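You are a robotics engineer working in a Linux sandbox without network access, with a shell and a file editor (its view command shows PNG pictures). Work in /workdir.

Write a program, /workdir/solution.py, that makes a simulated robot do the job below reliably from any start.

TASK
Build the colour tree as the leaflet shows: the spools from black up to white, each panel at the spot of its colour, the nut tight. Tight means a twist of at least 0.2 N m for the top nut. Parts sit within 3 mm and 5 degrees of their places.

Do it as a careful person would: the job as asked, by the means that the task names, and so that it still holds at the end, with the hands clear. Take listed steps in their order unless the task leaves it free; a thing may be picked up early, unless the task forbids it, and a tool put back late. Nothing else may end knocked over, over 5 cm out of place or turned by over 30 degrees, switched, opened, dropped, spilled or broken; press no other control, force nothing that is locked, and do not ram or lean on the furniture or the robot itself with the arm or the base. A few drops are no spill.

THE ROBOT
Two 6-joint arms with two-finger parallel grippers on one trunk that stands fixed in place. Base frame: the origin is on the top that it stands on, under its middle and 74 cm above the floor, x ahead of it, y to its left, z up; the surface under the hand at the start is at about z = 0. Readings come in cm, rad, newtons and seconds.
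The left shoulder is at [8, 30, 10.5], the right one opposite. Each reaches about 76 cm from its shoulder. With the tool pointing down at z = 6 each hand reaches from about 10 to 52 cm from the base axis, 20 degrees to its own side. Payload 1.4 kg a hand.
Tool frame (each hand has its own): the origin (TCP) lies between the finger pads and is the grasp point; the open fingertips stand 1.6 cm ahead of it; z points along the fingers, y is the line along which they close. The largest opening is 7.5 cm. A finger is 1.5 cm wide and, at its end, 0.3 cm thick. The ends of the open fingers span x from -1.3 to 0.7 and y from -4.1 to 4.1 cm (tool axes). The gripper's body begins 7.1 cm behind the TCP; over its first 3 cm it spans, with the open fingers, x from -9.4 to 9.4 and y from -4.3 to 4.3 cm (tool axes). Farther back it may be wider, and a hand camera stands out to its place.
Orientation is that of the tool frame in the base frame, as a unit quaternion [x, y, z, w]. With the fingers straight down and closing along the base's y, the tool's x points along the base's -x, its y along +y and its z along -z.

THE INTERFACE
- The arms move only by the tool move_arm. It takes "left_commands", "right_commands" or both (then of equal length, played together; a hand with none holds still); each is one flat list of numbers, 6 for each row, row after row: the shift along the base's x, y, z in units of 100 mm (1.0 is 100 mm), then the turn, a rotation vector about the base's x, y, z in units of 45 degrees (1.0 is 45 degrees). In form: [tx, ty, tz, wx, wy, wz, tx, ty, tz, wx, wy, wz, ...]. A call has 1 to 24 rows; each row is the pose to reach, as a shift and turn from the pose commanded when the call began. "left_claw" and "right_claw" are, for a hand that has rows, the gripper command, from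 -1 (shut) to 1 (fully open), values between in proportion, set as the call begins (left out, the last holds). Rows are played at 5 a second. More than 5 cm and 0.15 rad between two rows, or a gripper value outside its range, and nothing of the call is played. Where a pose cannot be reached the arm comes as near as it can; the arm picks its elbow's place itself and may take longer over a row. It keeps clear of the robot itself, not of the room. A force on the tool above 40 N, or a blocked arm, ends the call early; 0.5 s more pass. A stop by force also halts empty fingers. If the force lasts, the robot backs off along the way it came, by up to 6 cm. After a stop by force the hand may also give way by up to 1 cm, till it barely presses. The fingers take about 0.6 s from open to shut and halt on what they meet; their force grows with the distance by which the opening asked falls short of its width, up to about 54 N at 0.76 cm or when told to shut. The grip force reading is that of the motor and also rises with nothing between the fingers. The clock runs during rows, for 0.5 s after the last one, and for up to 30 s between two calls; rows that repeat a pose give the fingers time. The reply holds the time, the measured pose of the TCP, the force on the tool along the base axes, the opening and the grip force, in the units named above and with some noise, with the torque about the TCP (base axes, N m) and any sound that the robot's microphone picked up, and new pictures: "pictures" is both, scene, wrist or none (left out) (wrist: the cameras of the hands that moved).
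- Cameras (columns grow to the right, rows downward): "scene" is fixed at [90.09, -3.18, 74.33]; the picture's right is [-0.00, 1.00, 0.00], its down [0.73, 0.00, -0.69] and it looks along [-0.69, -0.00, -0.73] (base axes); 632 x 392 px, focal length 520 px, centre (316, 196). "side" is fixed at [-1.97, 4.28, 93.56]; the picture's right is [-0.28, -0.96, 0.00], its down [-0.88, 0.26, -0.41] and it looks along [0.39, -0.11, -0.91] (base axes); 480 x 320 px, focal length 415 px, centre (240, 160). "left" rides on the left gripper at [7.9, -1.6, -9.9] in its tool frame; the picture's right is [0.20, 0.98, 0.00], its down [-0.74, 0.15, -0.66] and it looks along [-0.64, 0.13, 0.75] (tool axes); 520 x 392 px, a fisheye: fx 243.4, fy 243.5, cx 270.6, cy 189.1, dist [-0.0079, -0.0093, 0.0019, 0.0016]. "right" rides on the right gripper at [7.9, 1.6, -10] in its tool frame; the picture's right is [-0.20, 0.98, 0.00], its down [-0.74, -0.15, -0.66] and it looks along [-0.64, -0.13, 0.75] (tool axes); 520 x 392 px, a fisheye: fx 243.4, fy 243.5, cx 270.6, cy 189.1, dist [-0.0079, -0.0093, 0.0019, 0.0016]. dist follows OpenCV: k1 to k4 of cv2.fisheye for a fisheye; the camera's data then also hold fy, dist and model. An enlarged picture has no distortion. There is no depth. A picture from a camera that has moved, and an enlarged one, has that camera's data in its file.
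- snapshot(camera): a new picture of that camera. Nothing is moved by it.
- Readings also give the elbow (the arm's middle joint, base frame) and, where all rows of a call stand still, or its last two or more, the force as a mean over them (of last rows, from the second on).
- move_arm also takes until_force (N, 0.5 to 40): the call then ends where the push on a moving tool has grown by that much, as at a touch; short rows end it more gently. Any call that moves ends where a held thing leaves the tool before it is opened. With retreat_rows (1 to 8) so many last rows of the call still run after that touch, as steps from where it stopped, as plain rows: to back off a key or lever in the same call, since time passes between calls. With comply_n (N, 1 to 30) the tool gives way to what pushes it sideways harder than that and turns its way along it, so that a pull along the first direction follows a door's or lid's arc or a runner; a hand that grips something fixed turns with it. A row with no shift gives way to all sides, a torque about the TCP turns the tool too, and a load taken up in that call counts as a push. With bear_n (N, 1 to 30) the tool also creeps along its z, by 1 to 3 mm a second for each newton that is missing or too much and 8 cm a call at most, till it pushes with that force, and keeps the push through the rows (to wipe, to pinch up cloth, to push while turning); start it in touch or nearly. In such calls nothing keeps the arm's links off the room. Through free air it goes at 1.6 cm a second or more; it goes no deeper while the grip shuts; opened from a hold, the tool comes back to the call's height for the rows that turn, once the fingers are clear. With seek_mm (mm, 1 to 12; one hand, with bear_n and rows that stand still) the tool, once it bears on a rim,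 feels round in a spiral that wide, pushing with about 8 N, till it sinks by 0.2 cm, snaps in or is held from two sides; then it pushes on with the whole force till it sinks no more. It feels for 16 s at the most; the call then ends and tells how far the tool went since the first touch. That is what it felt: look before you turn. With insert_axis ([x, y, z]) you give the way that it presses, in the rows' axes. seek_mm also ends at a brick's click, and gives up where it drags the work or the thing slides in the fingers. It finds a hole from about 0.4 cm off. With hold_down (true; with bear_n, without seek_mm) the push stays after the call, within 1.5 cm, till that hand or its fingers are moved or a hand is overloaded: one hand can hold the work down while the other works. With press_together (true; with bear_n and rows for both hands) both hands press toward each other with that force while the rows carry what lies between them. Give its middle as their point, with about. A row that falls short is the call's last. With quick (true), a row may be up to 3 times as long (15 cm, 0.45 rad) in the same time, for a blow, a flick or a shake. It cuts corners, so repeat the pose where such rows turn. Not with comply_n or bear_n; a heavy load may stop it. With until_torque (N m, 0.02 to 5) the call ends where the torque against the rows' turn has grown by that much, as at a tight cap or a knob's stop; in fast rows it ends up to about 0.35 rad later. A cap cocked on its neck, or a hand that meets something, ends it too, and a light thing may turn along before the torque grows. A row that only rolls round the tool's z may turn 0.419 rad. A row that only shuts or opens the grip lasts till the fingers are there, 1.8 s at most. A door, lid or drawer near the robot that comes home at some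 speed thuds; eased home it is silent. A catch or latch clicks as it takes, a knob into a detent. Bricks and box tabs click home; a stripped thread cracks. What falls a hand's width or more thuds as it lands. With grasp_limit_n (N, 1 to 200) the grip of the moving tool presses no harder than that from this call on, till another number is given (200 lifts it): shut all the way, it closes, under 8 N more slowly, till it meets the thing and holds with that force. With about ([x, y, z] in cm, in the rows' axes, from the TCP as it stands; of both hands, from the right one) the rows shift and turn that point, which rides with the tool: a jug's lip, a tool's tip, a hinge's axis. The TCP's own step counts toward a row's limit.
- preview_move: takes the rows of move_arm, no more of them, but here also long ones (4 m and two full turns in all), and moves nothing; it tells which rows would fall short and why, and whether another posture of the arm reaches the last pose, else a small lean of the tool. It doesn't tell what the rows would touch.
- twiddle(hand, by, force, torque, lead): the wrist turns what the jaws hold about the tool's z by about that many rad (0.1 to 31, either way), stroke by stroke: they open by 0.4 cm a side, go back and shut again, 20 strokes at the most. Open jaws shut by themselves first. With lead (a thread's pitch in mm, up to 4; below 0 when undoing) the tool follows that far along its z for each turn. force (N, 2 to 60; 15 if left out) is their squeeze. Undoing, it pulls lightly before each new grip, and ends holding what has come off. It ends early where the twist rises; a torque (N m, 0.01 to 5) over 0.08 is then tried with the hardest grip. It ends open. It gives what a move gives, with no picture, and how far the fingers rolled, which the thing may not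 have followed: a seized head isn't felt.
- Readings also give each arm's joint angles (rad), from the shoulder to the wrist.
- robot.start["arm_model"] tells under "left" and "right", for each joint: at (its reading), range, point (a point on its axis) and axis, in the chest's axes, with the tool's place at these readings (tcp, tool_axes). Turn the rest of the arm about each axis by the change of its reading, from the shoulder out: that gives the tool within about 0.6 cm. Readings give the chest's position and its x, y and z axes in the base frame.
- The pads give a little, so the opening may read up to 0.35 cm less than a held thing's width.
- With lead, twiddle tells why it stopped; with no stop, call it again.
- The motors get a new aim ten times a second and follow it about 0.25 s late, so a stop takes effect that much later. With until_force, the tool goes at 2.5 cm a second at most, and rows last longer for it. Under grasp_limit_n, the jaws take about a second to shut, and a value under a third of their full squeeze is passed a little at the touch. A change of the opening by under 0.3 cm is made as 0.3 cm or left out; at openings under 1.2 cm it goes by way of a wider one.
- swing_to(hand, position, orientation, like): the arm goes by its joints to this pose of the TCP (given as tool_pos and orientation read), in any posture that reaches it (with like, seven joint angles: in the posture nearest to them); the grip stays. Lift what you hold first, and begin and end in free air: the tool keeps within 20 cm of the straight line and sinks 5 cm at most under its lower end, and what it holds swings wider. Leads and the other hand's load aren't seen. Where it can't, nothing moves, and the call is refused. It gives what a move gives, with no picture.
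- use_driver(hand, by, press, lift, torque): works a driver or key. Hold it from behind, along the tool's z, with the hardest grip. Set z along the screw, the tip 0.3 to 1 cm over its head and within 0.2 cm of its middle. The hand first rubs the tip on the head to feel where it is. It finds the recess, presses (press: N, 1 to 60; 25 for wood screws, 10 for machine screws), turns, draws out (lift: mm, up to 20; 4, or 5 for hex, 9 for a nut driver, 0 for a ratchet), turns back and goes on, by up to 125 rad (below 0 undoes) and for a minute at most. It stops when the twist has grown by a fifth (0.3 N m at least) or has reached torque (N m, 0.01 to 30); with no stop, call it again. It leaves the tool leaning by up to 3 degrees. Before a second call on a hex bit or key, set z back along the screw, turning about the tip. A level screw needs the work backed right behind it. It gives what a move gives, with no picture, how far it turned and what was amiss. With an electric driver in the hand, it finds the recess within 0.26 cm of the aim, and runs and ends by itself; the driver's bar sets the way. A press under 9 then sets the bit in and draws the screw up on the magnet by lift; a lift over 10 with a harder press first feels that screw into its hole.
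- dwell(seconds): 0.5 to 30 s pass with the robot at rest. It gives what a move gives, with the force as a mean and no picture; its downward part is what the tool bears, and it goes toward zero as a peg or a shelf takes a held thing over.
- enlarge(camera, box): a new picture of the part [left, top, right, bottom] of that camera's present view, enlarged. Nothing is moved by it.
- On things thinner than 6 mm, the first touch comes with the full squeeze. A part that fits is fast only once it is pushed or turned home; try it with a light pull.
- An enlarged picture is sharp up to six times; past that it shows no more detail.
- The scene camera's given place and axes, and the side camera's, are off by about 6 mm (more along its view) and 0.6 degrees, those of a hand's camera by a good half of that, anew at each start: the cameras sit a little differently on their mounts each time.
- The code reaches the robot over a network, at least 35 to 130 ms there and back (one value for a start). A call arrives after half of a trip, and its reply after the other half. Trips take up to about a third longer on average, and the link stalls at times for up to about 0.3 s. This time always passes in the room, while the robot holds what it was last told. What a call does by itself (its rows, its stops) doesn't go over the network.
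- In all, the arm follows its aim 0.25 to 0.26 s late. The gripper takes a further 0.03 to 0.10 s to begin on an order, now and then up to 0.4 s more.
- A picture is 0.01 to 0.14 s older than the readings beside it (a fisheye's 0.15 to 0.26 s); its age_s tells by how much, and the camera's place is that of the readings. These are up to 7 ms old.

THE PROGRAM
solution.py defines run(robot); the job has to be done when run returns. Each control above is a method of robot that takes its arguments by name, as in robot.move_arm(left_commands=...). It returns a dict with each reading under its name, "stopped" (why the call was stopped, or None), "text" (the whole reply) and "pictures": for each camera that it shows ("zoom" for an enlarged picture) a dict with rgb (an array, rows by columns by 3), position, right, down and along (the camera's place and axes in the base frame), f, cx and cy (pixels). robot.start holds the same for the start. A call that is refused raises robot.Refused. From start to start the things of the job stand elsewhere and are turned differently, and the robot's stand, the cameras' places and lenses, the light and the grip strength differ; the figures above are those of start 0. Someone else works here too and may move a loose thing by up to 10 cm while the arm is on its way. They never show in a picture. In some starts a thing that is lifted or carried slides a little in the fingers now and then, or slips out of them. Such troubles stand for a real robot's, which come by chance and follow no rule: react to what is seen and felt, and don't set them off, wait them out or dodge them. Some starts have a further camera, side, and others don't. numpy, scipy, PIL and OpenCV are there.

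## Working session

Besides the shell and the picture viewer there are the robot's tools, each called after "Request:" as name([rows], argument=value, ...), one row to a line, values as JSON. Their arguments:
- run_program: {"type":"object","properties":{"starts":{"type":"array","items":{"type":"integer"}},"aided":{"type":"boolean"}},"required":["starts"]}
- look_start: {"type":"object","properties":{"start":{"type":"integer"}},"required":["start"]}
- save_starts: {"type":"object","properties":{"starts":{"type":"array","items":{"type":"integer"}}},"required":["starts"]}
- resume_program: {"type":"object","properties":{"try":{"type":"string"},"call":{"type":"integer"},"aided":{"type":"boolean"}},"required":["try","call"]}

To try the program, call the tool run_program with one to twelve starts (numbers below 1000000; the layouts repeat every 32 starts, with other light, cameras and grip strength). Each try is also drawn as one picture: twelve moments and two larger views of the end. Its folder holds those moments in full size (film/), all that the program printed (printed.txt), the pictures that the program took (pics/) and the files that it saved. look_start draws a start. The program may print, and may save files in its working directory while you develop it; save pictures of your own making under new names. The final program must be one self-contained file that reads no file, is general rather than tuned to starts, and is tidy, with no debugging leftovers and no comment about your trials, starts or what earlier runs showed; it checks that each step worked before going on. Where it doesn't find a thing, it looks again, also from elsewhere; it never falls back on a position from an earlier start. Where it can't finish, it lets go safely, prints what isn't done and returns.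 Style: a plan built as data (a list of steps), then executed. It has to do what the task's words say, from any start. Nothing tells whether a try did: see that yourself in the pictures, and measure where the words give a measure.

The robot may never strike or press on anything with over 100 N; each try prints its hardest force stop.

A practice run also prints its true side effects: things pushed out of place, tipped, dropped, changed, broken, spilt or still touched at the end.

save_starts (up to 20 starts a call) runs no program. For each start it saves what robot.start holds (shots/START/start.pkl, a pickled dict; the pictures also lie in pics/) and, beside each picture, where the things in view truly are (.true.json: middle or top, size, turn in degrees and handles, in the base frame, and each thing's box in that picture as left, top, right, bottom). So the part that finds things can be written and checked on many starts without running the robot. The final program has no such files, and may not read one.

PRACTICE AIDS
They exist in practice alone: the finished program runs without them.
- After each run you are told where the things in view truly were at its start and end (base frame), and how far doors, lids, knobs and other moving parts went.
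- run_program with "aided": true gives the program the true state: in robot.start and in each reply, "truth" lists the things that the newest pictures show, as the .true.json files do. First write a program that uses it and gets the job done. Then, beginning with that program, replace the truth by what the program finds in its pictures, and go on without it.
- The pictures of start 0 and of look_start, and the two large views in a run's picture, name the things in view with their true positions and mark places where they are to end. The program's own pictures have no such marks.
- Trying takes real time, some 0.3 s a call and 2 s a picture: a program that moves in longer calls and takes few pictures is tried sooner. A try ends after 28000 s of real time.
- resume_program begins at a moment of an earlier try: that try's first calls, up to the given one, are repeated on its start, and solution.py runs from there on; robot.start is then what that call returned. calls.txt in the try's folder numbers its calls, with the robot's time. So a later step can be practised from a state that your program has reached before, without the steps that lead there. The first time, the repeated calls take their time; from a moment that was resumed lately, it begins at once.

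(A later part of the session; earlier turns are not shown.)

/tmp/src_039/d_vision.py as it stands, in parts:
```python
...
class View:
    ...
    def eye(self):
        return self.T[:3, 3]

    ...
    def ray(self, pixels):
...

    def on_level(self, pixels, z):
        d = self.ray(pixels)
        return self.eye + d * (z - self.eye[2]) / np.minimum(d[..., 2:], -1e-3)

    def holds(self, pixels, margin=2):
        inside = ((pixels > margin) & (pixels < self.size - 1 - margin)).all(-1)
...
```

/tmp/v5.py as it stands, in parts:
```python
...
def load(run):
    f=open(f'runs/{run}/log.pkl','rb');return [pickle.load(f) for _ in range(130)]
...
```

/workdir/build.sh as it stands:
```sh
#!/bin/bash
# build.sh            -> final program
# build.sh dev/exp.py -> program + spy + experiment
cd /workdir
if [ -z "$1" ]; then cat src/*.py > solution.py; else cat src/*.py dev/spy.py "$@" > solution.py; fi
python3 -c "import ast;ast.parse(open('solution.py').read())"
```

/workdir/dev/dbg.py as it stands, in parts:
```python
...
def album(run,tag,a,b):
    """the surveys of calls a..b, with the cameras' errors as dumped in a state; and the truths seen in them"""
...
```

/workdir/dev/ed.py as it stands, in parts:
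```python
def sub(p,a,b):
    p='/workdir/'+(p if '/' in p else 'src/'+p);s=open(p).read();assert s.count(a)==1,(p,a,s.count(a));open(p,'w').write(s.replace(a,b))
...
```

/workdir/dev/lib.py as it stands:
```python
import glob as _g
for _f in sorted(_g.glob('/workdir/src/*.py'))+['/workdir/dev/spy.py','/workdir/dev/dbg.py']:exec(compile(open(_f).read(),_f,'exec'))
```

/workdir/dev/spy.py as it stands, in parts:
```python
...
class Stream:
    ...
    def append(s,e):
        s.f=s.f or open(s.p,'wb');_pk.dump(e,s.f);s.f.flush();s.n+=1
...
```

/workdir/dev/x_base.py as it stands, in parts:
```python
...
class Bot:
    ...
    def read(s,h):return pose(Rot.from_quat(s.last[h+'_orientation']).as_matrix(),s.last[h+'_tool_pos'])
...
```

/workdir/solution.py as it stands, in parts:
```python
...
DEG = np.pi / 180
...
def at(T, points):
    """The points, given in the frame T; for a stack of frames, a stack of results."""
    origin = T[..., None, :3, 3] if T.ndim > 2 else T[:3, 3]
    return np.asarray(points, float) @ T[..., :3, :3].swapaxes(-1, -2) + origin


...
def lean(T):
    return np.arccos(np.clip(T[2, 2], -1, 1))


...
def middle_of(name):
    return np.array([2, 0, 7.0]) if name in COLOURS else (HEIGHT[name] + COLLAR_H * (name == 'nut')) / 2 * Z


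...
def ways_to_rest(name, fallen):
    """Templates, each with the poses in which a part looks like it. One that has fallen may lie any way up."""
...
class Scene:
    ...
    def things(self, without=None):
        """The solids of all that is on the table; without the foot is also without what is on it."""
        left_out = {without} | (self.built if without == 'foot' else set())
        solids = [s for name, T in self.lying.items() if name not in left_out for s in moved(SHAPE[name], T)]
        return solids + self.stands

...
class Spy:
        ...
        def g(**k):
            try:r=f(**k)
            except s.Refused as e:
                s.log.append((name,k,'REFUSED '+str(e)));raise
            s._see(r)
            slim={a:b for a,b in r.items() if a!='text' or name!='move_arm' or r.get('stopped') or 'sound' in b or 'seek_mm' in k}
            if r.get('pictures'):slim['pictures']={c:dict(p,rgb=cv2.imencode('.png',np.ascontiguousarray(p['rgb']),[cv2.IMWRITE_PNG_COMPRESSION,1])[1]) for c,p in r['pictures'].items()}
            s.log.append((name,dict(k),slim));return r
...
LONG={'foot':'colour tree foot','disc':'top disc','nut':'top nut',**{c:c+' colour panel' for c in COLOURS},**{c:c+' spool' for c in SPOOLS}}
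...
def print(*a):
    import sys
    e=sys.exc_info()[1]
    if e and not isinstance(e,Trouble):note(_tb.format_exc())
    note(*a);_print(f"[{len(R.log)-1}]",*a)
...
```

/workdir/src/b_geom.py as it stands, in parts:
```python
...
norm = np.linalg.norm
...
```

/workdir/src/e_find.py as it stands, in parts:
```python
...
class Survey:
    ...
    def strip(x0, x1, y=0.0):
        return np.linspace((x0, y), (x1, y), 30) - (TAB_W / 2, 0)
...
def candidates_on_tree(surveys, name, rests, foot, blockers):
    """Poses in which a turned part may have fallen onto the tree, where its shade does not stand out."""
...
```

```bash
cd /workdir; export OMP_NUM_THREADS=1 OPENBLAS_NUM_THREADS=1; 
cat > dev/undef.py <<'E'
# poor man's pyflakes: undefined globals and unused top-level names
import ast,builtins,symtable,sys,re
src=open(sys.argv[1]).read()
top=symtable.symtable(src,'s','exec')
defined={s.get_name() for s in top.get_symbols() if s.is_assigned() or s.is_imported() or s.is_namespace()}
used=set()
def walk(t):
    for s in t.get_symbols():
        if s.is_referenced() and (s.is_global() or t is top):
            used.add(s.get_name())
            if s.get_name() not in defined and not hasattr(builtins,s.get_name()):print('undefined',s.get_name(),'in',t.get_name())
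        if t.get_type()=='function' and s.is_local() and not s.is_referenced() and s.get_name()!='_' and not s.is_free():
            kids=[c for c in t.get_children()]
            def ref(c,n):return any(x.get_name()==n for x in c.get_symbols()) or any(ref(k,n) for k in c.get_children())
            if not any(ref(c,s.get_name()) for c in kids):print('unused local',s.get_name(),'in',t.get_name())
    for c in t.get_children():walk(c)
walk(top)
print('unused',sorted(defined-used))
for c in [n for n in ast.parse(src).body if isinstance(n,ast.ClassDef)]:
    for m in c.body:
        if isinstance(m,ast.FunctionDef) and not m.name.startswith('__') and len(re.findall(r'\.'+m.name+r'\b',src))==0:print('unused method',c.name,m.name)
E
./build.sh; python3 dev/undef.py solution.py; wc solution.py; (timeout 500 python3 dev/dry.py 3 2>&1 | tail -5) &
cat > dev/m59.py <<'E'
exec(open('/workdir/dev/lib.py').read())
import glob
print([g.split('/')[-1] for g in glob.glob('/workdir/runs/042_start230/state_*')])
sc,sv,th=album('042_start230','drop',1176,1251)
print(th.keys())
sc.lying.pop('nut',None)
for a in sc.arms:a.load=None
for _,rests in ways_to_rest('nut',True):
    t=time.time()
    o=sorted(candidates_on_tree(sv,'nut',rests,sc.lying['foot'],sc.things()),key=lambda o:-o[0])
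    print(len(rests),round(time.time()-t),[(round(w,2),at(T,middle_of('nut')),round(lean(T)/DEG)) for w,T in o[:5]])
print(th.get(LONG['nut']))
E
timeout 500 python3 dev/m59.py; wait
```

```text
unused local radius in drum
unused local z0 in drum
unused local z1 in drum
unused local x in drum
unused local y in drum
unused local T in moved
unused local .0 in genexpr
unused local opening in hand_solids
unused local camera_y in hand_solids
unused local side in hand_solids
unused local r in load_balls
unused local .0 in genexpr
unused local .0 in genexpr
unused local .0 in genexpr
unused local left in leaflet_zone
unused local right in leaflet_zone
unused local .0 in genexpr
unused local q in nearest
unused local .0 in genexpr
unused local z0 in flank_edges
unused local z1 in flank_edges
unused local step in flank_edges
unused local half in flank_edges
unused local middle in slot_edges
unused local along in slot_edges
unused local across in slot_edges
unused local eye in lambda
unused local .0 in genexpr
unused local k in genexpr
unused local .0 in genexpr
unused local .0 in genexpr
unused local .0 in genexpr
unused local tries in fit
unused local .0 in genexpr
unused local .0 in genexpr
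unused local .0 in genexpr
unused local .0 in genexpr
unused local .0 in genexpr
unused local .0 in genexpr
unused local centre in circles
unused local a in circles
unused local .0 in genexpr
unused local .0 in genexpr
unused local middle in propped
unused local headings in ways_to_rest
unused local .0 in genexpr
unused local .0 in genexpr
unused local .0 in genexpr
unused local .0 in genexpr
unused local .0 in genexpr
unused local left_out in things
unused local T in slopes
unused local now in slopes
unused local .0 in genexpr
unused local hand in bias
unused local aim in slide
unused local rate in withdraw
unused local T in rise
unused local outward in rise
unused local up in rise
unused local name in round_holds
unused local z in loose_holds
unused local tools in rod_merit
unused local holds in panel_values
unused local .0 in genexpr
unused local .0 in genexpr
unused local worth in choose_panel_pick
unused local T in round_values
unused local holds in round_values
unused local .0 in genexpr
unused local way in choose_drag
unused local .0 in genexpr
unused local points in look
unused local solids in post_observer
unused local .0 in genexpr
unused local .0 in genexpr
unused local .0 in genexpr
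unused local worth in true_up
unused local .0 in genexpr
unused local z in swing
unused local .0 in genexpr
unused local .0 in genexpr
unused local .0 in genexpr
unused local .0 in genexpr
unused local .0 in genexpr
unused local .0 in genexpr
unused local .0 in genexpr
unused local .0 in genexpr
unused local .0 in genexpr
unused local .0 in genexpr
unused local .0 in genexpr
unused ['run']
unused method View on_level
  2499  15046 115073 solution.py
3 bla 17 dar 19 mid 18 lig 17 whi 15 yel 21 ora 22 red 41 pur 30 blu 29 gre 22 dis 16 nut 50 red 2 ora 1 yel 2 gre 0 blu 1 pur 0 cle 1 rows 2892 cpu 45
['state_8.pkl', 'state_12.pkl', 'state_7.pkl', 'state_6.pkl', 'state_10.pkl', 'state_14.pkl', 'state_5.pkl', 'state_4.pkl', 'state_9.pkl', 'state_13.pkl', 'state_3.pkl', 'state_11.pkl', 'state_drop.pkl', 'state_2.pkl']
dict_keys(['colour tree foot', 'black spool', 'dark grey spool', 'middle grey spool', 'light grey spool', 'white spool', 'red colour panel', 'orange colour panel', 'yellow colour panel', 'green colour panel', 'blue colour panel', 'purple colour panel', 'top disc', 'top nut', 'slotted stand', 'leaflet'])
2 20 [(np.float64(0.94), array([20.53, -7.84, 16.54]), 0), (np.float64(0.94), array([20.31, -7.85, 16.54]), 0), (np.float64(0.94), array([20.67, -7.68, 16.54]), 0), (np.float64(0.94), array([20.68, -7.46, 16.54]), 0), (np.float64(0.94), array([20.11, -7.69, 16.54]), 0)]
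24 422 [(np.float64(0.8), array([25.19, -0.54,  4.02]), 50), (np.float64(0.8), array([18.83, -9.11,  4.03]), 50), (np.float64(0.78), array([27.23, -6.7 ,  4.  ]), 90), (np.float64(0.78), array([18.81, -9.35,  4.03]), 50), (np.float64(0.76), array([16.84, -7.85, 16.8 ]), 90)]
{'name': 'top nut', 'centre': [19.7, -7.2, 16.2], 'size': [2.8, 2.8, 1.7], 'yaw': -3.0, 'tilt': 0, 'foot_top_z': [15.3, 17.0]}
```

```bash
cd /workdir; python3 - <<'E'
exec(open('dev/ed.py').read())
sub('src/d_vision.py','''    def on_level(self, pixels, z):
        d = self.ray(pixels)
        return self.eye + d * (z - self.eye[2]) / np.minimum(d[..., 2:], -1e-3)

''','')
E
./build.sh; python3 dev/undef.py solution.py | grep -v 'unused local'; rm -rf /tmp/src_043; cp -r src /tmp/src_043; md5sum solution.py; grep -n "open(\|pickle\|truth" solution.py; df -h /workdir | tail -1; du -sh runs
```

```text
unused ['run']
4587a5d8fa7834ba7be786c1279d02e1  solution.py
/dev/vda        252G   38G   44G  47% /
36G	runs
```

Request:
run_program(starts=[16,17,18,19,20,21,22,23])

```text
start 16: the program ran to its end; ended at 1642 s after 1294 calls; force stops 0; side effects: none; picture: runs/043_start16/film.png
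truly, at the start (base frame, cm): colour tree foot middle [39.8, 5.9, 8.2], turned 122.0 degrees; black spool middle [15.4, -0.4, 1.2], turned 171.0 degrees; dark grey spool middle [24.9, -0.6, 1.2], turned -10.0 degrees; middle grey spool middle [10.2, -16.9, 1.2], turned -64.0 degrees; light grey spool middle [17.6, -9.4, 1.2], turned 3.0 degrees; white spool middle [15.3, 26.3, 1.2], turned 35.0 degrees; red colour panel middle [35.9, -18.2, 7.4], turned -1.0 degrees; orange colour panel middle [44.4, 34.3, 7.4], turned -25.0 degrees; yellow colour panel middle [35.8, -24.4, 7.4], turned -1.0 degrees; green colour panel middle [36.1, -12.0, 7.4], turned -1.0 degrees; blue colour panel middle [41.8, 28.7, 7.4], turned -25.0 degrees; purple colour panel middle [47.0, 39.9, 7.4], turned -25.0 degrees; top disc middle [30.2, 39.2, 0.4], turned 11.0 degrees; top nut middle [38.9, -30.7, 0.9], turned -170.0 degrees; slotted stand middle [43.2, 34.6, 1.1], turned -25.0 degrees; slotted stand middle [34.7, -18.4, 1.1], turned -1.0 degrees
truly, at the end (base frame, cm): colour tree foot middle [39.8, 5.9, 8.2], turned 122.0 degrees; black spool middle [39.7, 5.9, 3.8], turned -64.0 degrees; dark grey spool middle [39.8, 5.9, 6.2], turned 54.0 degrees; middle grey spool middle [39.8, 5.9, 8.6], turned -28.0 degrees; light grey spool middle [39.8, 5.9, 11.0], turned 123.0 degrees; white spool middle [39.8, 5.9, 13.3], turned -88.0 degrees; red colour panel middle [36.6, 10.9, 7.8], turned 122.0 degrees; orange colour panel middle [33.8, 5.7, 7.8], turned -179.0 degrees; yellow colour panel middle [37.1, 0.7, 7.8], turned -118.0 degrees; green colour panel middle [42.9, 0.9, 7.8], turned -58.0 degrees; blue colour panel middle [45.7, 6.1, 7.8], turned 2.0 degrees; purple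 colour panel middle [42.6, 11.2, 7.8], turned 62.0 degrees; top disc middle [39.8, 5.9, 14.9], turned 0.0 degrees; top nut middle [39.8, 5.9, 16.2], turned -167.0 degrees; slotted stand middle [43.3, 34.8, 1.1], turned -25.0 degrees; slotted stand middle [34.8, -18.4, 1.1], turned -1.0 degrees
The colour tree is built.

start 17: the simulator could not run this start; take another

start 18: the program ran to its end; ended at 1756 s after 1477 calls; force stops 0; side effects: none; picture: runs/043_start18/film.png
truly, at the start (base frame, cm): colour tree foot middle [39.8, -19.9, 8.2], turned -60.0 degrees; black spool middle [24.5, -19.2, 1.2], turned -163.0 degrees; dark grey spool middle [13.0, -3.1, 1.2], turned -110.0 degrees; middle grey spool middle [16.2, -47.8, 1.2], turned -138.0 degrees; light grey spool middle [19.9, -28.1, 1.2], turned 98.0 degrees; white spool middle [16.0, 3.3, 1.2], turned 173.0 degrees; red colour panel middle [43.3, -41.4, 7.4], turned 41.0 degrees; orange colour panel middle [43.7, 8.1, 7.4], turned -30.0 degrees; yellow colour panel middle [47.3, -46.0, 7.4], turned 41.0 degrees; green colour panel middle [39.2, -36.7, 7.4], turned 41.0 degrees; blue colour panel middle [40.6, 2.7, 7.4], turned -30.0 degrees; purple colour panel middle [46.8, 13.5, 7.4], turned -30.0 degrees; top disc middle [26.1, 3.8, 0.4], turned -74.0 degrees; top nut middle [22.5, -51.9, 0.9], turned 118.0 degrees; slotted stand middle [42.5, -42.3, 1.1], turned 41.0 degrees; slotted stand middle [42.5, 8.6, 1.1], turned -30.0 degrees
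truly, at the end (base frame, cm): colour tree foot middle [39.8, -19.9, 8.2], turned -60.0 degrees; black spool middle [39.8, -19.9, 3.8], turned -116.0 degrees; dark grey spool middle [39.8, -19.9, 6.2], turned 83.0 degrees; middle grey spool middle [39.8, -19.9, 8.6], turned 10.0 degrees; light grey spool middle [39.8, -19.9, 11.0], turned 21.0 degrees; white spool middle [39.8, -19.9, 13.3], turned 113.0 degrees; red colour panel middle [42.7, -25.0, 7.8], turned -60.0 degrees; orange colour panel middle [45.6, -19.9, 7.8], turned -1.0 degrees; yellow colour panel middle [42.8, -14.7, 7.8], turned 60.0 degrees; green colour panel middle [36.8, -14.8, 7.8], turned 120.0 degrees; blue colour panel middle [33.9, -19.8, 7.8], turned 179.0 degrees; purple colour panel middle [36.8, -24.9, 7.8], turned -120.0 degrees; top disc middle [39.8, -19.9, 14.9], turned -75.0 degrees; top nut middle [39.8, -19.9, 16.2], turned 158.0 degrees; slotted stand middle [42.6, -42.5, 1.1], turned 41.0 degrees
The colour tree is built.

start 19: the program ran to its end; ended at 1796 s after 1403 calls; force stops 0; side effects: none; picture: runs/043_start19/film.png
truly, at the start (base frame, cm): colour tree foot middle [42.9, 14.3, 8.2], turned -8.0 degrees; black spool middle [19.5, -3.2, 1.2], turned 83.0 degrees; dark grey spool middle [27.1, 23.3, 1.2], turned -167.0 degrees; middle grey spool middle [21.9, -12.4, 1.2], turned -26.0 degrees; light grey spool middle [22.7, 17.0, 1.2], turned -2.0 degrees; white spool middle [25.8, 33.7, 1.2], turned 88.0 degrees; red colour panel middle [40.5, -7.9, 7.4], turned 26.0 degrees; orange colour panel middle [42.3, 41.8, 7.4], turned -23.0 degrees; yellow colour panel middle [43.2, -13.5, 7.4], turned 26.0 degrees; green colour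 panel middle [37.7, -2.4, 7.4], turned 26.0 degrees; blue colour panel middle [39.9, 36.1, 7.4], turned -23.0 degrees; purple colour panel middle [44.8, 47.5, 7.4], turned -23.0 degrees; top disc middle [15.2, 23.1, 0.4], turned 148.0 degrees; top nut middle [10.4, -17.4, 0.9], turned -21.0 degrees; slotted stand middle [41.1, 42.1, 1.1], turned -23.0 degrees; slotted stand middle [39.5, -8.7, 1.1], turned 26.0 degrees
truly, at the end (base frame, cm): colour tree foot middle [42.9, 14.3, 8.2], turned -8.0 degrees; black spool middle [42.9, 14.3, 3.8], turned 166.0 degrees; dark grey spool middle [42.9, 14.3, 6.2], turned 97.0 degrees; middle grey spool middle [42.9, 14.3, 8.6], turned 58.0 degrees; light grey spool middle [42.9, 14.3, 11.0], turned 94.0 degrees; white spool middle [42.9, 14.3, 13.3], turned 111.0 degrees; red colour panel middle [48.8, 13.5, 7.8], turned -7.0 degrees; orange colour panel middle [46.5, 18.9, 7.8], turned 53.0 degrees; yellow colour panel middle [40.6, 19.7, 7.8], turned 112.0 degrees; green colour panel middle [37.1, 15.0, 7.8], turned 173.0 degrees; blue colour panel middle [39.2, 9.6, 7.8], turned -128.0 degrees; purple colour panel middle [45.2, 8.8, 7.8], turned -67.0 degrees; top disc middle [42.8, 14.3, 14.9], turned -109.0 degrees; top nut middle [42.9, 14.3, 16.2], turned 109.0 degrees; slotted stand middle [41.3, 42.1, 1.1], turned -23.0 degrees; flat brush middle [27.2, -75.6, 17.1], turned 97.0 degrees
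Trouble with "put the disc on the rod": the right arm fell short
The colour tree is built.

start 20: the program ran to its end; ended at 1431 s after 1196 calls; force stops 0; side effects: none; picture: runs/043_start20/film.png
truly, at the start (base frame, cm): colour tree foot middle [32.4, -7.8, 8.2], turned 17.0 degrees; black spool middle [9.5, -15.9, 1.2], turned -172.0 degrees; dark grey spool middle [13.6, 2.6, 1.2], turned 116.0 degrees; middle grey spool middle [23.9, -21.6, 1.2], turned -105.0 degrees; light grey spool middle [18.0, -21.8, 1.2], turned -74.0 degrees; white spool middle [27.6, 16.4, 1.2], turned 175.0 degrees; red colour panel middle [39.4, -34.7, 7.4], turned 1.0 degrees; orange colour panel middle [40.1, 16.1, 7.4], turned -17.0 degrees; yellow colour panel middle [39.5, -40.9, 7.4], turned 1.0 degrees; green colour panel middle [39.3, -29.2, 7.3], turned 1.0 degrees; blue colour panel middle [38.3, 10.2, 7.4], turned -17.0 degrees; purple colour panel middle [41.9, 22.0, 7.4], turned -17.0 degrees; top disc middle [9.1, 14.6, 0.4], turned -21.0 degrees; top nut middle [23.2, -41.9, 0.9], turned 48.0 degrees; slotted stand middle [38.1, -35.0, 1.1], turned 1.0 degrees; slotted stand middle [38.8, 16.3, 1.1], turned -17.0 degrees
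truly, at the end (base frame, cm): colour tree foot middle [32.4, -7.8, 8.2], turned 17.0 degrees; black spool middle [32.4, -7.8, 3.8], turned -131.0 degrees; dark grey spool middle [32.4, -7.8, 6.2], turned 171.0 degrees; middle grey spool middle [32.4, -7.8, 8.6], turned -61.0 degrees; light grey spool middle [32.4, -7.8, 11.0], turned -66.0 degrees; white spool middle [32.4, -7.8, 13.3], turned -179.0 degrees; red colour panel middle [38.0, -6.0, 7.8], turned 18.0 degrees; orange colour panel middle [33.7, -2.0, 7.8], turned 78.0 degrees; yellow colour panel middle [28.0, -3.8, 7.8], turned 137.0 degrees; green colour panel middle [26.8, -9.5, 7.8], turned -163.0 degrees; blue colour panel middle [31.1, -13.5, 7.8], turned -103.0 degrees; purple colour panel middle [36.7, -11.8, 7.8], turned -42.0 degrees; top disc middle [32.4, -7.8, 14.9], turned -76.0 degrees; top nut middle [32.4, -7.8, 16.2], turned -142.0 degrees; slotted stand middle [38.5, -35.0, 1.1], turned 1.0 degrees
The colour tree is built.

start 21: the program ran to its end; ended at 1487 s after 1137 calls; force stops 0; side effects: none; picture: runs/043_start21/film.png
truly, at the start (base frame, cm): colour tree foot middle [21.7, -4.4, 8.2], turned -107.0 degrees; black spool middle [17.5, -28.6, 1.2], turned 67.0 degrees; dark grey spool middle [43.1, -15.4, 1.2], turned 174.0 degrees; middle grey spool middle [31.1, -40.2, 1.2], turned -178.0 degrees; light grey spool middle [32.1, -21.3, 1.2], turned -102.0 degrees; white spool middle [42.3, 0.9, 1.2], turned 34.0 degrees; red colour panel middle [42.5, -34.5, 7.4], turned -12.0 degrees; orange colour panel middle [44.1, 15.6, 7.4], turned -8.0 degrees; yellow colour panel middle [41.2, -40.5, 7.4], turned -12.0 degrees; green colour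 panel middle [43.8, -28.3, 7.3], turned -12.0 degrees; blue colour panel middle [43.3, 9.4, 7.4], turned -8.0 degrees; purple colour panel middle [45.0, 21.7, 7.4], turned -8.0 degrees; top disc middle [21.4, 13.4, 0.4], turned 177.0 degrees; top nut middle [16.9, -48.9, 0.9], turned 1.0 degrees; slotted stand middle [42.9, 15.5, 1.1], turned -8.0 degrees; slotted stand middle [41.2, -34.4, 1.1], turned -12.0 degrees
truly, at the end (base frame, cm): colour tree foot middle [21.7, -4.4, 8.2], turned -107.0 degrees; black spool middle [21.8, -4.4, 3.8], turned 58.0 degrees; dark grey spool middle [21.7, -4.4, 6.2], turned -161.0 degrees; middle grey spool middle [21.7, -4.4, 8.6], turned -150.0 degrees; light grey spool middle [21.7, -4.4, 11.0], turned -122.0 degrees; white spool middle [21.7, -4.4, 13.3], turned -1.0 degrees; red colour panel middle [20.0, -10.0, 7.8], turned -106.0 degrees; orange colour panel middle [25.7, -8.6, 7.8], turned -47.0 degrees; yellow colour panel middle [27.5, -3.0, 7.8], turned 13.0 degrees; green colour panel middle [23.4, 1.3, 7.8], turned 73.0 degrees; blue colour panel middle [17.7, -0.1, 7.8], turned 133.0 degrees; purple colour panel middle [16.0, -5.7, 7.8], turned -167.0 degrees; top disc middle [21.7, -4.4, 14.9], turned -110.0 degrees; top nut middle [21.7, -4.4, 16.2], turned 82.0 degrees; slotted stand middle [41.5, -34.4, 1.1], turned -12.0 degrees
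The colour tree is built.

start 22: the program ran to its end; ended at 1445 s after 1206 calls; force stops 0; side effects: none; picture: runs/043_start22/film.png
truly, at the start (base frame, cm): colour tree foot middle [36.7, -1.7, 8.2], turned -75.0 degrees; black spool middle [20.4, -13.9, 1.2], turned -60.0 degrees; dark grey spool middle [20.1, 13.5, 1.2], turned -110.0 degrees; middle grey spool middle [21.2, -24.8, 1.2], turned 88.0 degrees; light grey spool middle [20.5, -7.3, 1.2], turned -111.0 degrees; white spool middle [22.9, 6.6, 1.2], turned -82.0 degrees; red colour panel middle [45.6, -24.8, 7.4], turned 21.0 degrees; orange colour panel middle [42.2, 20.0, 7.4], turned -18.0 degrees; yellow colour panel middle [47.8, -30.6, 7.4], turned 21.0 degrees; green colour panel middle [43.4, -19.0, 7.4], turned 21.0 degrees; blue colour panel middle [40.3, 14.1, 7.4], turned -18.0 degrees; purple colour panel middle [44.2, 25.9, 7.4], turned -18.0 degrees; top disc middle [12.2, 16.7, 0.4], turned -116.0 degrees; top nut middle [31.2, -23.0, 0.9], turned 43.0 degrees; slotted stand middle [41.0, 20.2, 1.1], turned -18.0 degrees; slotted stand middle [44.5, -25.4, 1.1], turned 21.0 degrees
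truly, at the end (base frame, cm): colour tree foot middle [36.7, -1.7, 8.2], turned -75.0 degrees; black spool middle [36.8, -1.7, 3.8], turned -26.0 degrees; dark grey spool middle [36.8, -1.7, 6.2], turned 180.0 degrees; middle grey spool middle [36.8, -1.7, 8.6], turned 87.0 degrees; light grey spool middle [36.7, -1.7, 11.0], turned -95.0 degrees; white spool middle [36.7, -1.7, 13.3], turned -36.0 degrees; red colour panel middle [38.3, -7.4, 7.8], turned -74.0 degrees; orange colour panel middle [42.4, -3.2, 7.8], turned -15.0 degrees; yellow colour panel middle [40.9, 2.5, 7.8], turned 45.0 degrees; green colour panel middle [35.2, 4.0, 7.8], turned 105.0 degrees; blue colour panel middle [31.1, -0.2, 7.8], turned 165.0 degrees; purple colour panel middle [32.6, -5.9, 7.8], turned -135.0 degrees; top disc middle [36.8, -1.7, 14.9], turned -166.0 degrees; top nut middle [36.7, -1.7, 16.2], turned 172.0 degrees; slotted stand middle [44.6, -25.4, 1.1], turned 21.0 degrees; slotted stand middle [41.2, 20.1, 1.1], turned -18.0 degrees
The colour tree is built.

start 23: the program ran to its end; ended at 1754 s after 1383 calls; force stops 0; side effects: none; picture: runs/043_start23/film.png
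truly, at the start (base frame, cm): colour tree foot middle [33.9, 4.6, 8.2], turned 111.0 degrees; black spool middle [38.9, -13.8, 1.2], turned 120.0 degrees; dark grey spool middle [11.5, 4.7, 1.2], turned -15.0 degrees; middle grey spool middle [29.1, -27.5, 1.2], turned -177.0 degrees; light grey spool middle [30.4, -9.3, 1.2], turned 113.0 degrees; white spool middle [4.9, 15.9, 1.2], turned -148.0 degrees; red colour panel middle [41.7, -26.9, 7.4], turned 13.0 degrees; orange colour panel middle [45.3, 29.2, 7.4], turned -23.0 degrees; yellow colour panel middle [43.0, -32.9, 7.4], turned 13.0 degrees; green colour panel middle [40.3, -20.8, 7.4], turned 13.0 degrees; blue colour panel middle [42.8, 23.5, 7.4], turned -23.0 degrees; purple colour panel middle [47.7, 34.9, 7.4], turned -23.0 degrees; top disc middle [23.4, 24.3, 0.4], turned -12.0 degrees; top nut middle [20.8, -27.7, 0.9], turned 50.0 degrees; slotted stand middle [44.0, 29.5, 1.1], turned -23.0 degrees; slotted stand middle [40.5, -27.4, 1.1], turned 13.0 degrees
truly, at the end (base frame, cm): colour tree foot middle [33.9, 4.6, 8.2], turned 111.0 degrees; black spool middle [33.9, 4.6, 3.8], turned 140.0 degrees; dark grey spool middle [33.9, 4.6, 6.2], turned 88.0 degrees; middle grey spool middle [33.9, 4.6, 8.6], turned -68.0 degrees; light grey spool middle [33.9, 4.7, 11.0], turned 39.0 degrees; white spool middle [33.9, 4.7, 13.3], turned 89.0 degrees; red colour panel middle [31.8, 10.1, 7.8], turned 111.0 degrees; orange colour panel middle [28.2, 5.6, 7.8], turned 171.0 degrees; yellow colour panel middle [30.2, 0.1, 7.8], turned -130.0 degrees; green colour panel middle [36.0, -0.9, 7.8], turned -69.0 degrees; blue colour panel middle [39.8, 3.7, 7.8], turned -9.0 degrees; purple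 colour panel middle [37.7, 9.2, 7.8], turned 51.0 degrees; top disc middle [33.9, 4.6, 14.9], turned -33.0 degrees; top nut middle [33.9, 4.6, 16.2], turned 123.0 degrees; slotted stand middle [40.7, -27.3, 1.1], turned 13.0 degrees; slotted stand middle [44.4, 29.5, 1.1], turned -23.0 degrees
Trouble with "put the white spool on the rod": the left arm fell short
Trouble with "put the white spool on the rod": the left arm fell short
The colour tree is built.
```

```bash
cd /workdir; ls runs/043_start16; cat runs/043_start16/printed.txt | head -20; tail -30 runs/043_start16/calls.txt | cut -c1-330
```

```text
calls.txt
film
film.png
pics
printed.txt
solution.py
The colour tree is built.
1265 1610.2 s enlarge
1266 1610.2 s enlarge
1267 1616.8 s move_arm
1268 1619.2 s move_arm
1269 1619.3 s snapshot
1270 1619.4 s enlarge
1271 1619.5 s enlarge
1272 1619.9 s enlarge
1273 1620.0 s enlarge
1274 1620.3 s enlarge
1275 1620.4 s enlarge
1276 1624.4 s move_arm
1277 1630.5 s move_arm
1278 1631.9 s move_arm
1279 1632.0 s snapshot
1280 1632.1 s enlarge
1281 1632.2 s enlarge
1282 1632.7 s enlarge
1283 1632.8 s enlarge
1284 1633.1 s enlarge
1285 1633.2 s enlarge
1286 1633.8 s snapshot
1287 1633.9 s enlarge
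1288 1634.0 s enlarge
1289 1634.4 s enlarge
1290 1634.5 s enlarge
1291 1634.8 s enlarge
1292 1635.0 s enlarge
1293 1640.8 s move_arm
1294 1641.7 s move_arm
```

View /workdir/runs/043_start23/film.png

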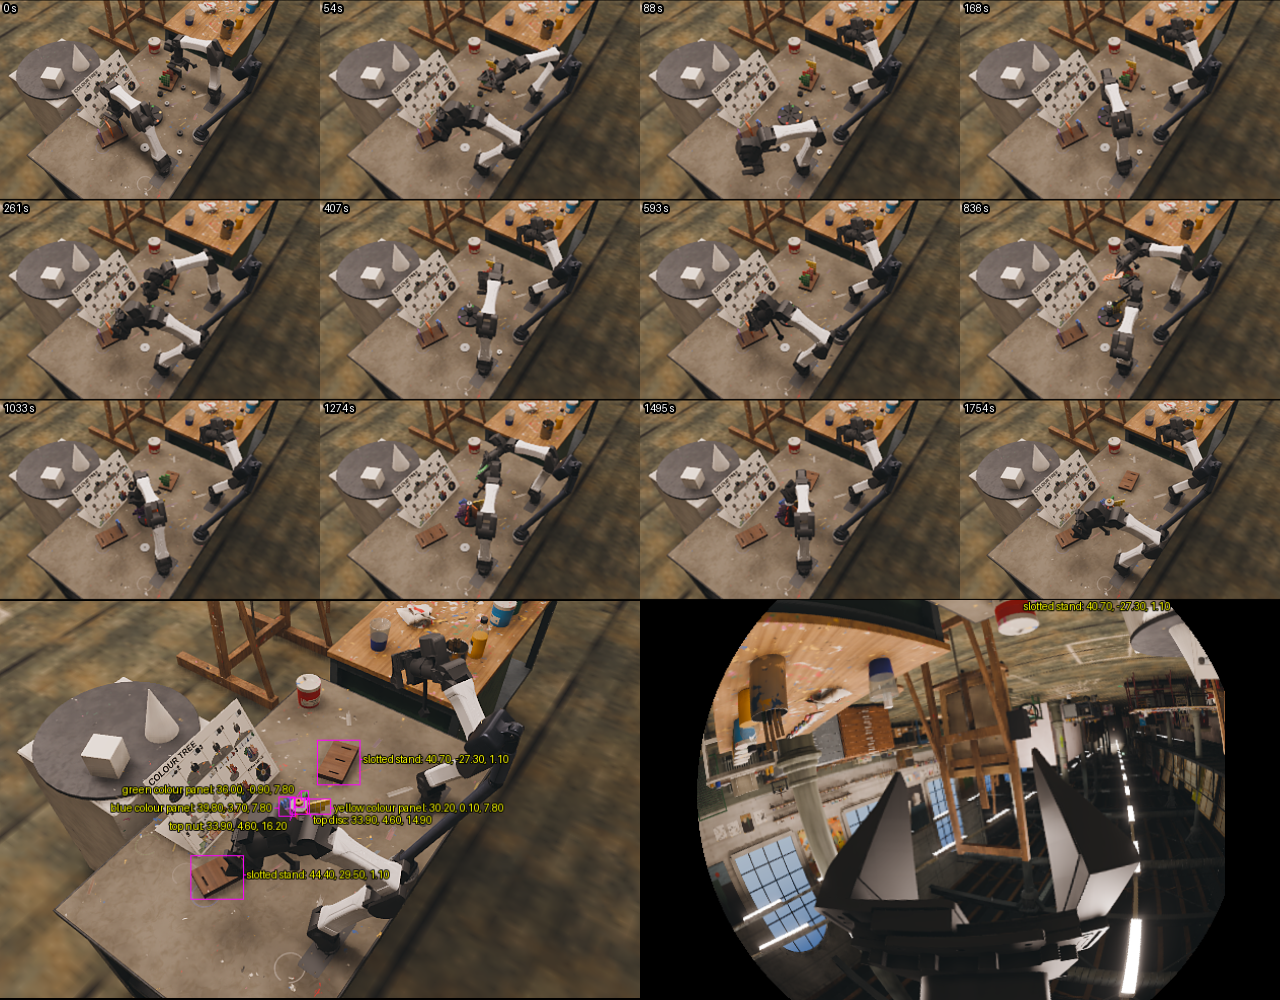

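```bash
cd /workdir; cat > dev/endchk.py <<'E'
import re,sys,numpy as np
COL='red orange yellow green blue purple'.split()
for line in open(sys.argv[1]):
    if not line.strip():continue
    s,line=line.split('|')
    t={m[0].strip():(np.array(eval(m[1])),float(m[2])) for m in re.findall(r'([a-z ]+) middle (\[.*?\]), turned (\S+) deg',line)}
    f,y=t['colour tree foot'];o=[]
    for k,c in enumerate(COL):
        p,a=t[c+' colour panel'];w=np.radians(y+60*k)
        o.append((np.linalg.norm(p-[f[0]+5.91*np.cos(w),f[1]+5.91*np.sin(w),7.83])*10,abs((a-y-60*k+180)%360-180)))
    r=[np.linalg.norm(t[n][0]-[f[0],f[1],z])*10 for n,z in zip(['black spool','dark grey spool','middle grey spool','light grey spool','white spool','top disc','top nut'],[3.8,6.2,8.6,11,13.3,14.9,16.2])]
    print(s,'panels mm',np.round([a for a,b in o],1),'deg',max(b for a,b in o),'round mm',round(max(r),1))
E
cat > /tmp/ends43.txt <<'E'
16|colour tree foot middle [39.8, 5.9, 8.2], turned 122.0 degrees; black spool middle [39.7, 5.9, 3.8], turned -64.0 degrees; dark grey spool middle [39.8, 5.9, 6.2], turned 54.0 degrees; middle grey spool middle [39.8, 5.9, 8.6], turned -28.0 degrees; light grey spool middle [39.8, 5.9, 11.0], turned 123.0 degrees; white spool middle [39.8, 5.9, 13.3], turned -88.0 degrees; red colour panel middle [36.6, 10.9, 7.8], turned 122.0 degrees; orange colour panel middle [33.8, 5.7, 7.8], turned -179.0 degrees; yellow colour panel middle [37.1, 0.7, 7.8], turned -118.0 degrees; green colour panel middle [42.9, 0.9, 7.8], turned -58.0 degrees; blue colour panel middle [45.7, 6.1, 7.8], turned 2.0 degrees; purple colour panel middle [42.6, 11.2, 7.8], turned 62.0 degrees; top disc middle [39.8, 5.9, 14.9], turned 0.0 degrees; top nut middle [39.8, 5.9, 16.2], turned -167.0 degrees
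18|colour tree foot middle [39.8, -19.9, 8.2], turned -60.0 degrees; black spool middle [39.8, -19.9, 3.8], turned -116.0 degrees; dark grey spool middle [39.8, -19.9, 6.2], turned 83.0 degrees; middle grey spool middle [39.8, -19.9, 8.6], turned 10.0 degrees; light grey spool middle [39.8, -19.9, 11.0], turned 21.0 degrees; white spool middle [39.8, -19.9, 13.3], turned 113.0 degrees; red colour panel middle [42.7, -25.0, 7.8], turned -60.0 degrees; orange colour panel middle [45.6, -19.9, 7.8], turned -1.0 degrees; yellow colour panel middle [42.8, -14.7, 7.8], turned 60.0 degrees; green colour panel middle [36.8, -14.8, 7.8], turned 120.0 degrees; blue colour panel middle [33.9, -19.8, 7.8], turned 179.0 degrees; purple colour panel middle [36.8, -24.9, 7.8], turned -120.0 degrees; top disc middle [39.8, -19.9, 14.9], turned -75.0 degrees; top nut middle [39.8, -19.9, 16.2], turned 158.0 degrees
19|colour tree foot middle [42.9, 14.3, 8.2], turned -8.0 degrees; black spool middle [42.9, 14.3, 3.8], turned 166.0 degrees; dark grey spool middle [42.9, 14.3, 6.2], turned 97.0 degrees; middle grey spool middle [42.9, 14.3, 8.6], turned 58.0 degrees; light grey spool middle [42.9, 14.3, 11.0], turned 94.0 degrees; white spool middle [42.9, 14.3, 13.3], turned 111.0 degrees; red colour panel middle [48.8, 13.5, 7.8], turned -7.0 degrees; orange colour panel middle [46.5, 18.9, 7.8], turned 53.0 degrees; yellow colour panel middle [40.6, 19.7, 7.8], turned 112.0 degrees; green colour panel middle [37.1, 15.0, 7.8], turned 173.0 degrees; blue colour panel middle [39.2, 9.6, 7.8], turned -128.0 degrees; purple colour panel middle [45.2, 8.8, 7.8], turned -67.0 degrees; top disc middle [42.8, 14.3, 14.9], turned -109.0 degrees; top nut middle [42.9, 14.3, 16.2], turned 109.0 degrees
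20|colour tree foot middle [32.4, -7.8, 8.2], turned 17.0 degrees; black spool middle [32.4, -7.8, 3.8], turned -131.0 degrees; dark grey spool middle [32.4, -7.8, 6.2], turned 171.0 degrees; middle grey spool middle [32.4, -7.8, 8.6], turned -61.0 degrees; light grey spool middle [32.4, -7.8, 11.0], turned -66.0 degrees; white spool middle [32.4, -7.8, 13.3], turned -179.0 degrees; red colour panel middle [38.0, -6.0, 7.8], turned 18.0 degrees; orange colour panel middle [33.7, -2.0, 7.8], turned 78.0 degrees; yellow colour panel middle [28.0, -3.8, 7.8], turned 137.0 degrees; green colour panel middle [26.8, -9.5, 7.8], turned -163.0 degrees; blue colour panel middle [31.1, -13.5, 7.8], turned -103.0 degrees; purple colour panel middle [36.7, -11.8, 7.8], turned -42.0 degrees; top disc middle [32.4, -7.8, 14.9], turned -76.0 degrees; top nut middle [32.4, -7.8, 16.2], turned -142.0 degrees
21|colour tree foot middle [21.7, -4.4, 8.2], turned -107.0 degrees; black spool middle [21.8, -4.4, 3.8], turned 58.0 degrees; dark grey spool middle [21.7, -4.4, 6.2], turned -161.0 degrees; middle grey spool middle [21.7, -4.4, 8.6], turned -150.0 degrees; light grey spool middle [21.7, -4.4, 11.0], turned -122.0 degrees; white spool middle [21.7, -4.4, 13.3], turned -1.0 degrees; red colour panel middle [20.0, -10.0, 7.8], turned -106.0 degrees; orange colour panel middle [25.7, -8.6, 7.8], turned -47.0 degrees; yellow colour panel middle [27.5, -3.0, 7.8], turned 13.0 degrees; green colour panel middle [23.4, 1.3, 7.8], turned 73.0 degrees; blue colour panel middle [17.7, -0.1, 7.8], turned 133.0 degrees; purple colour panel middle [16.0, -5.7, 7.8], turned -167.0 degrees; top disc middle [21.7, -4.4, 14.9], turned -110.0 degrees; top nut middle [21.7, -4.4, 16.2], turned 82.0 degrees
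22|colour tree foot middle [36.7, -1.7, 8.2], turned -75.0 degrees; black spool middle [36.8, -1.7, 3.8], turned -26.0 degrees; dark grey spool middle [36.8, -1.7, 6.2], turned 180.0 degrees; middle grey spool middle [36.8, -1.7, 8.6], turned 87.0 degrees; light grey spool middle [36.7, -1.7, 11.0], turned -95.0 degrees; white spool middle [36.7, -1.7, 13.3], turned -36.0 degrees; red colour panel middle [38.3, -7.4, 7.8], turned -74.0 degrees; orange colour panel middle [42.4, -3.2, 7.8], turned -15.0 degrees; yellow colour panel middle [40.9, 2.5, 7.8], turned 45.0 degrees; green colour panel middle [35.2, 4.0, 7.8], turned 105.0 degrees; blue colour panel middle [31.1, -0.2, 7.8], turned 165.0 degrees; purple colour panel middle [32.6, -5.9, 7.8], turned -135.0 degrees; top disc middle [36.8, -1.7, 14.9], turned -166.0 degrees; top nut middle [36.7, -1.7, 16.2], turned 172.0 degrees
23|colour tree foot middle [33.9, 4.6, 8.2], turned 111.0 degrees; black spool middle [33.9, 4.6, 3.8], turned 140.0 degrees; dark grey spool middle [33.9, 4.6, 6.2], turned 88.0 degrees; middle grey spool middle [33.9, 4.6, 8.6], turned -68.0 degrees; light grey spool middle [33.9, 4.7, 11.0], turned 39.0 degrees; white spool middle [33.9, 4.7, 13.3], turned 89.0 degrees; red colour panel middle [31.8, 10.1, 7.8], turned 111.0 degrees; orange colour panel middle [28.2, 5.6, 7.8], turned 171.0 degrees; yellow colour panel middle [30.2, 0.1, 7.8], turned -130.0 degrees; green colour panel middle [36.0, -0.9, 7.8], turned -69.0 degrees; blue colour panel middle [39.8, 3.7, 7.8], turned -9.0 degrees; purple colour panel middle [37.7, 9.2, 7.8], turned 51.0 degrees; top disc middle [33.9, 4.6, 14.9], turned -33.0 degrees; top nut middle [33.9, 4.6, 16.2], turned 123.0 degrees
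E
python3 dev/endchk.py /tmp/ends43.txt; grep -n -i "stop\|short\|refus" runs/043_start{16,19,23}/calls.txt | head -30; ls runs/043_start23/pics | head -12; ls runs/043_start23/pics | wc -l
```

```text
16 panels mm [0.8 1.  0.8 0.5 0.3 0.9] deg 1.0 round mm 1.0
18 panels mm [0.7 1.1 1.  0.6 1.  1.3] deg 1.0 round mm 0.0
19 panels mm [0.6 0.8 1.2 1.4 0.8 0.9] deg 1.0 round mm 1.0
20 panels mm [0.9 0.6 0.9 0.7 0.7 0.5] deg 1.0 round mm 0.0
21 panels mm [0.7 1.3 0.9 0.6 0.5 0.7] deg 1.0 round mm 1.0
22 panels mm [0.8 0.4 0.4 0.4 1.2 0.9] deg 1.0 round mm 1.0
23 panels mm [0.4 1.6 1.  0.4 0.7 0.9] deg 1.0 round mm 1.0
000_left.json
000_left.png
000_right.json
000_right.png
000_scene.json
000_scene.png
000_side.json
000_side.png
006_side.json
006_side.png
008_zoom.json
008_zoom.png
1530
```

```bash
cd /workdir; export OMP_NUM_THREADS=1 OPENBLAS_NUM_THREADS=1; cat > dev/m60.py <<'E'
exec(open('/workdir/dev/lib.py').read())
for run in sys.argv[1:]:
    log=load(run);out=[];nut=None
    for i,(n,k,r) in enumerate(log):
        if not isinstance(r,dict):continue
        for t in r.get('truth') or []:
            if t['name']=='top nut' and out:out[-1][-1]=(t['yaw'],t['centre'][2])
        if n=='move_arm' and 'until_torque' in k:
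            side='left' if 'left_commands' in k else 'right'
            out.append([i,r['stopped'],r[side+'_torque'][2],None])
    print(run,len(out),'strokes; stops at',[j for j,o in enumerate(out) if o[1]], 'free torque',np.round(np.median([o[2] for o in out if not o[1]] or [0]),2))
    for o in out[-4:]:print('    ',o)
E
python3 dev/m60.py $(ls runs | grep ^042) 2>&1 | cut -c1-220
```

```text
042_start167 25 strokes; stops at [23, 24] free torque 0.07
     [1435, None, 0.02, (82.0, 16.2)]
     [1439, None, 0.23, (72.0, 16.2)]
     [1443, 'stopped in row 4 (left hand): the torque grew by the amount asked; the commanded pose is now the measured one', -0.38, (68.0, 16.2)]
     [1450, 'stopped in row 6 (left hand): the torque grew by the amount asked; the commanded pose is now the measured one', -0.4, (68.0, 16.2)]
042_start168 24 strokes; stops at [22, 23] free torque 0.07
     [1771, None, 0.09, (72.0, 16.2)]
     [1775, None, 0.05, (-11.0, 16.2)]
     [1779, 'stopped in row 16 (right hand): the torque grew by the amount asked; the commanded pose is now the measured one', -0.37, (-14.0, 16.2)]
     [1788, 'stopped in row 3 (right hand): the torque grew by the amount asked; the commanded pose is now the measured one', -0.38, (-14.0, 16.2)]
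042_start175 25 strokes; stops at [23, 24] free torque 0.07
     [1118, None, 0.06, (145.0, 16.2)]
     [1122, None, 0.28, (134.0, 16.2)]
     [1126, 'stopped in row 4 (left hand): the torque grew by the amount asked; the commanded pose is now the measured one', -0.43, (133.0, 16.2)]
     [1135, 'stopped in row 5 (left hand): the torque grew by the amount asked; the commanded pose is now the measured one', -0.19, (133.0, 16.2)]
042_start224 0 strokes; stops at [] free torque 0.0
042_start226 25 strokes; stops at [23, 24] free torque 0.07
     [1329, None, 0.04, (-133.0, 16.2)]
     [1333, None, 0.29, (-143.0, 16.2)]
     [1337, 'stopped in row 4 (left hand): the torque grew by the amount asked; the commanded pose is now the measured one', -0.42, (-143.0, 16.2)]
     [1346, 'stopped in row 5 (left hand): the torque grew by the amount asked; the commanded pose is now the measured one', -0.18, (-143.0, 16.2)]
042_start229 25 strokes; stops at [23, 24] free torque 0.07
     [1318, None, 0.08, (-44.0, 16.2)]
     [1322, None, 0.23, (-57.0, 16.2)]
     [1326, 'stopped in row 4 (left hand): the torque grew by the amount asked; the commanded pose is now the measured one', -0.38, (-58.0, 16.2)]
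     [1335, 'stopped in row 5 (left hand): the torque grew by the amount asked; the commanded pose is now the measured one', -0.27, (-58.0, 16.2)]
042_start230 0 strokes; stops at [] free torque 0.0
042_start233 25 strokes; stops at [23, 24] free torque 0.06
     [1282, None, 0.06, (-113.0, 16.2)]
     [1286, None, 0.3, (-122.0, 16.2)]
     [1290, 'stopped in row 4 (left hand): the torque grew by the amount asked; the commanded pose is now the measured one', -0.42, (-123.0, 16.2)]
     [1297, 'stopped in row 5 (left hand): the torque grew by the amount asked; the commanded pose is now the measured one', -0.09, (-123.0, 16.2)]
042_start236 25 strokes; stops at [23, 24] free torque 0.06
     [1558, None, 0.03, (-133.0, 16.2)]
     [1562, None, 0.24, (-143.0, 16.2)]
     [1566, 'stopped in row 4 (left hand): the torque grew by the amount asked; the commanded pose is now the measured one', -0.35, (-147.0, 16.2)]
     [1573, 'stopped in row 6 (left hand): the torque grew by the amount asked; the commanded pose is now the measured one', -0.27, (-147.0, 16.2)]
042_start237 25 strokes; stops at [23, 24] free torque 0.08
     [1485, None, 0.07, (59.0, 16.2)]
     [1489, None, 0.25, (46.0, 16.2)]
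     [1493, 'stopped in row 4 (left hand): the torque grew by the amount asked; the commanded pose is now the measured one', -0.35, (44.0, 16.2)]
     [1502, 'stopped in row 6 (left hand): the torque grew by the amount asked; the commanded pose is now the measured one', -0.14, (44.0, 16.2)]
```

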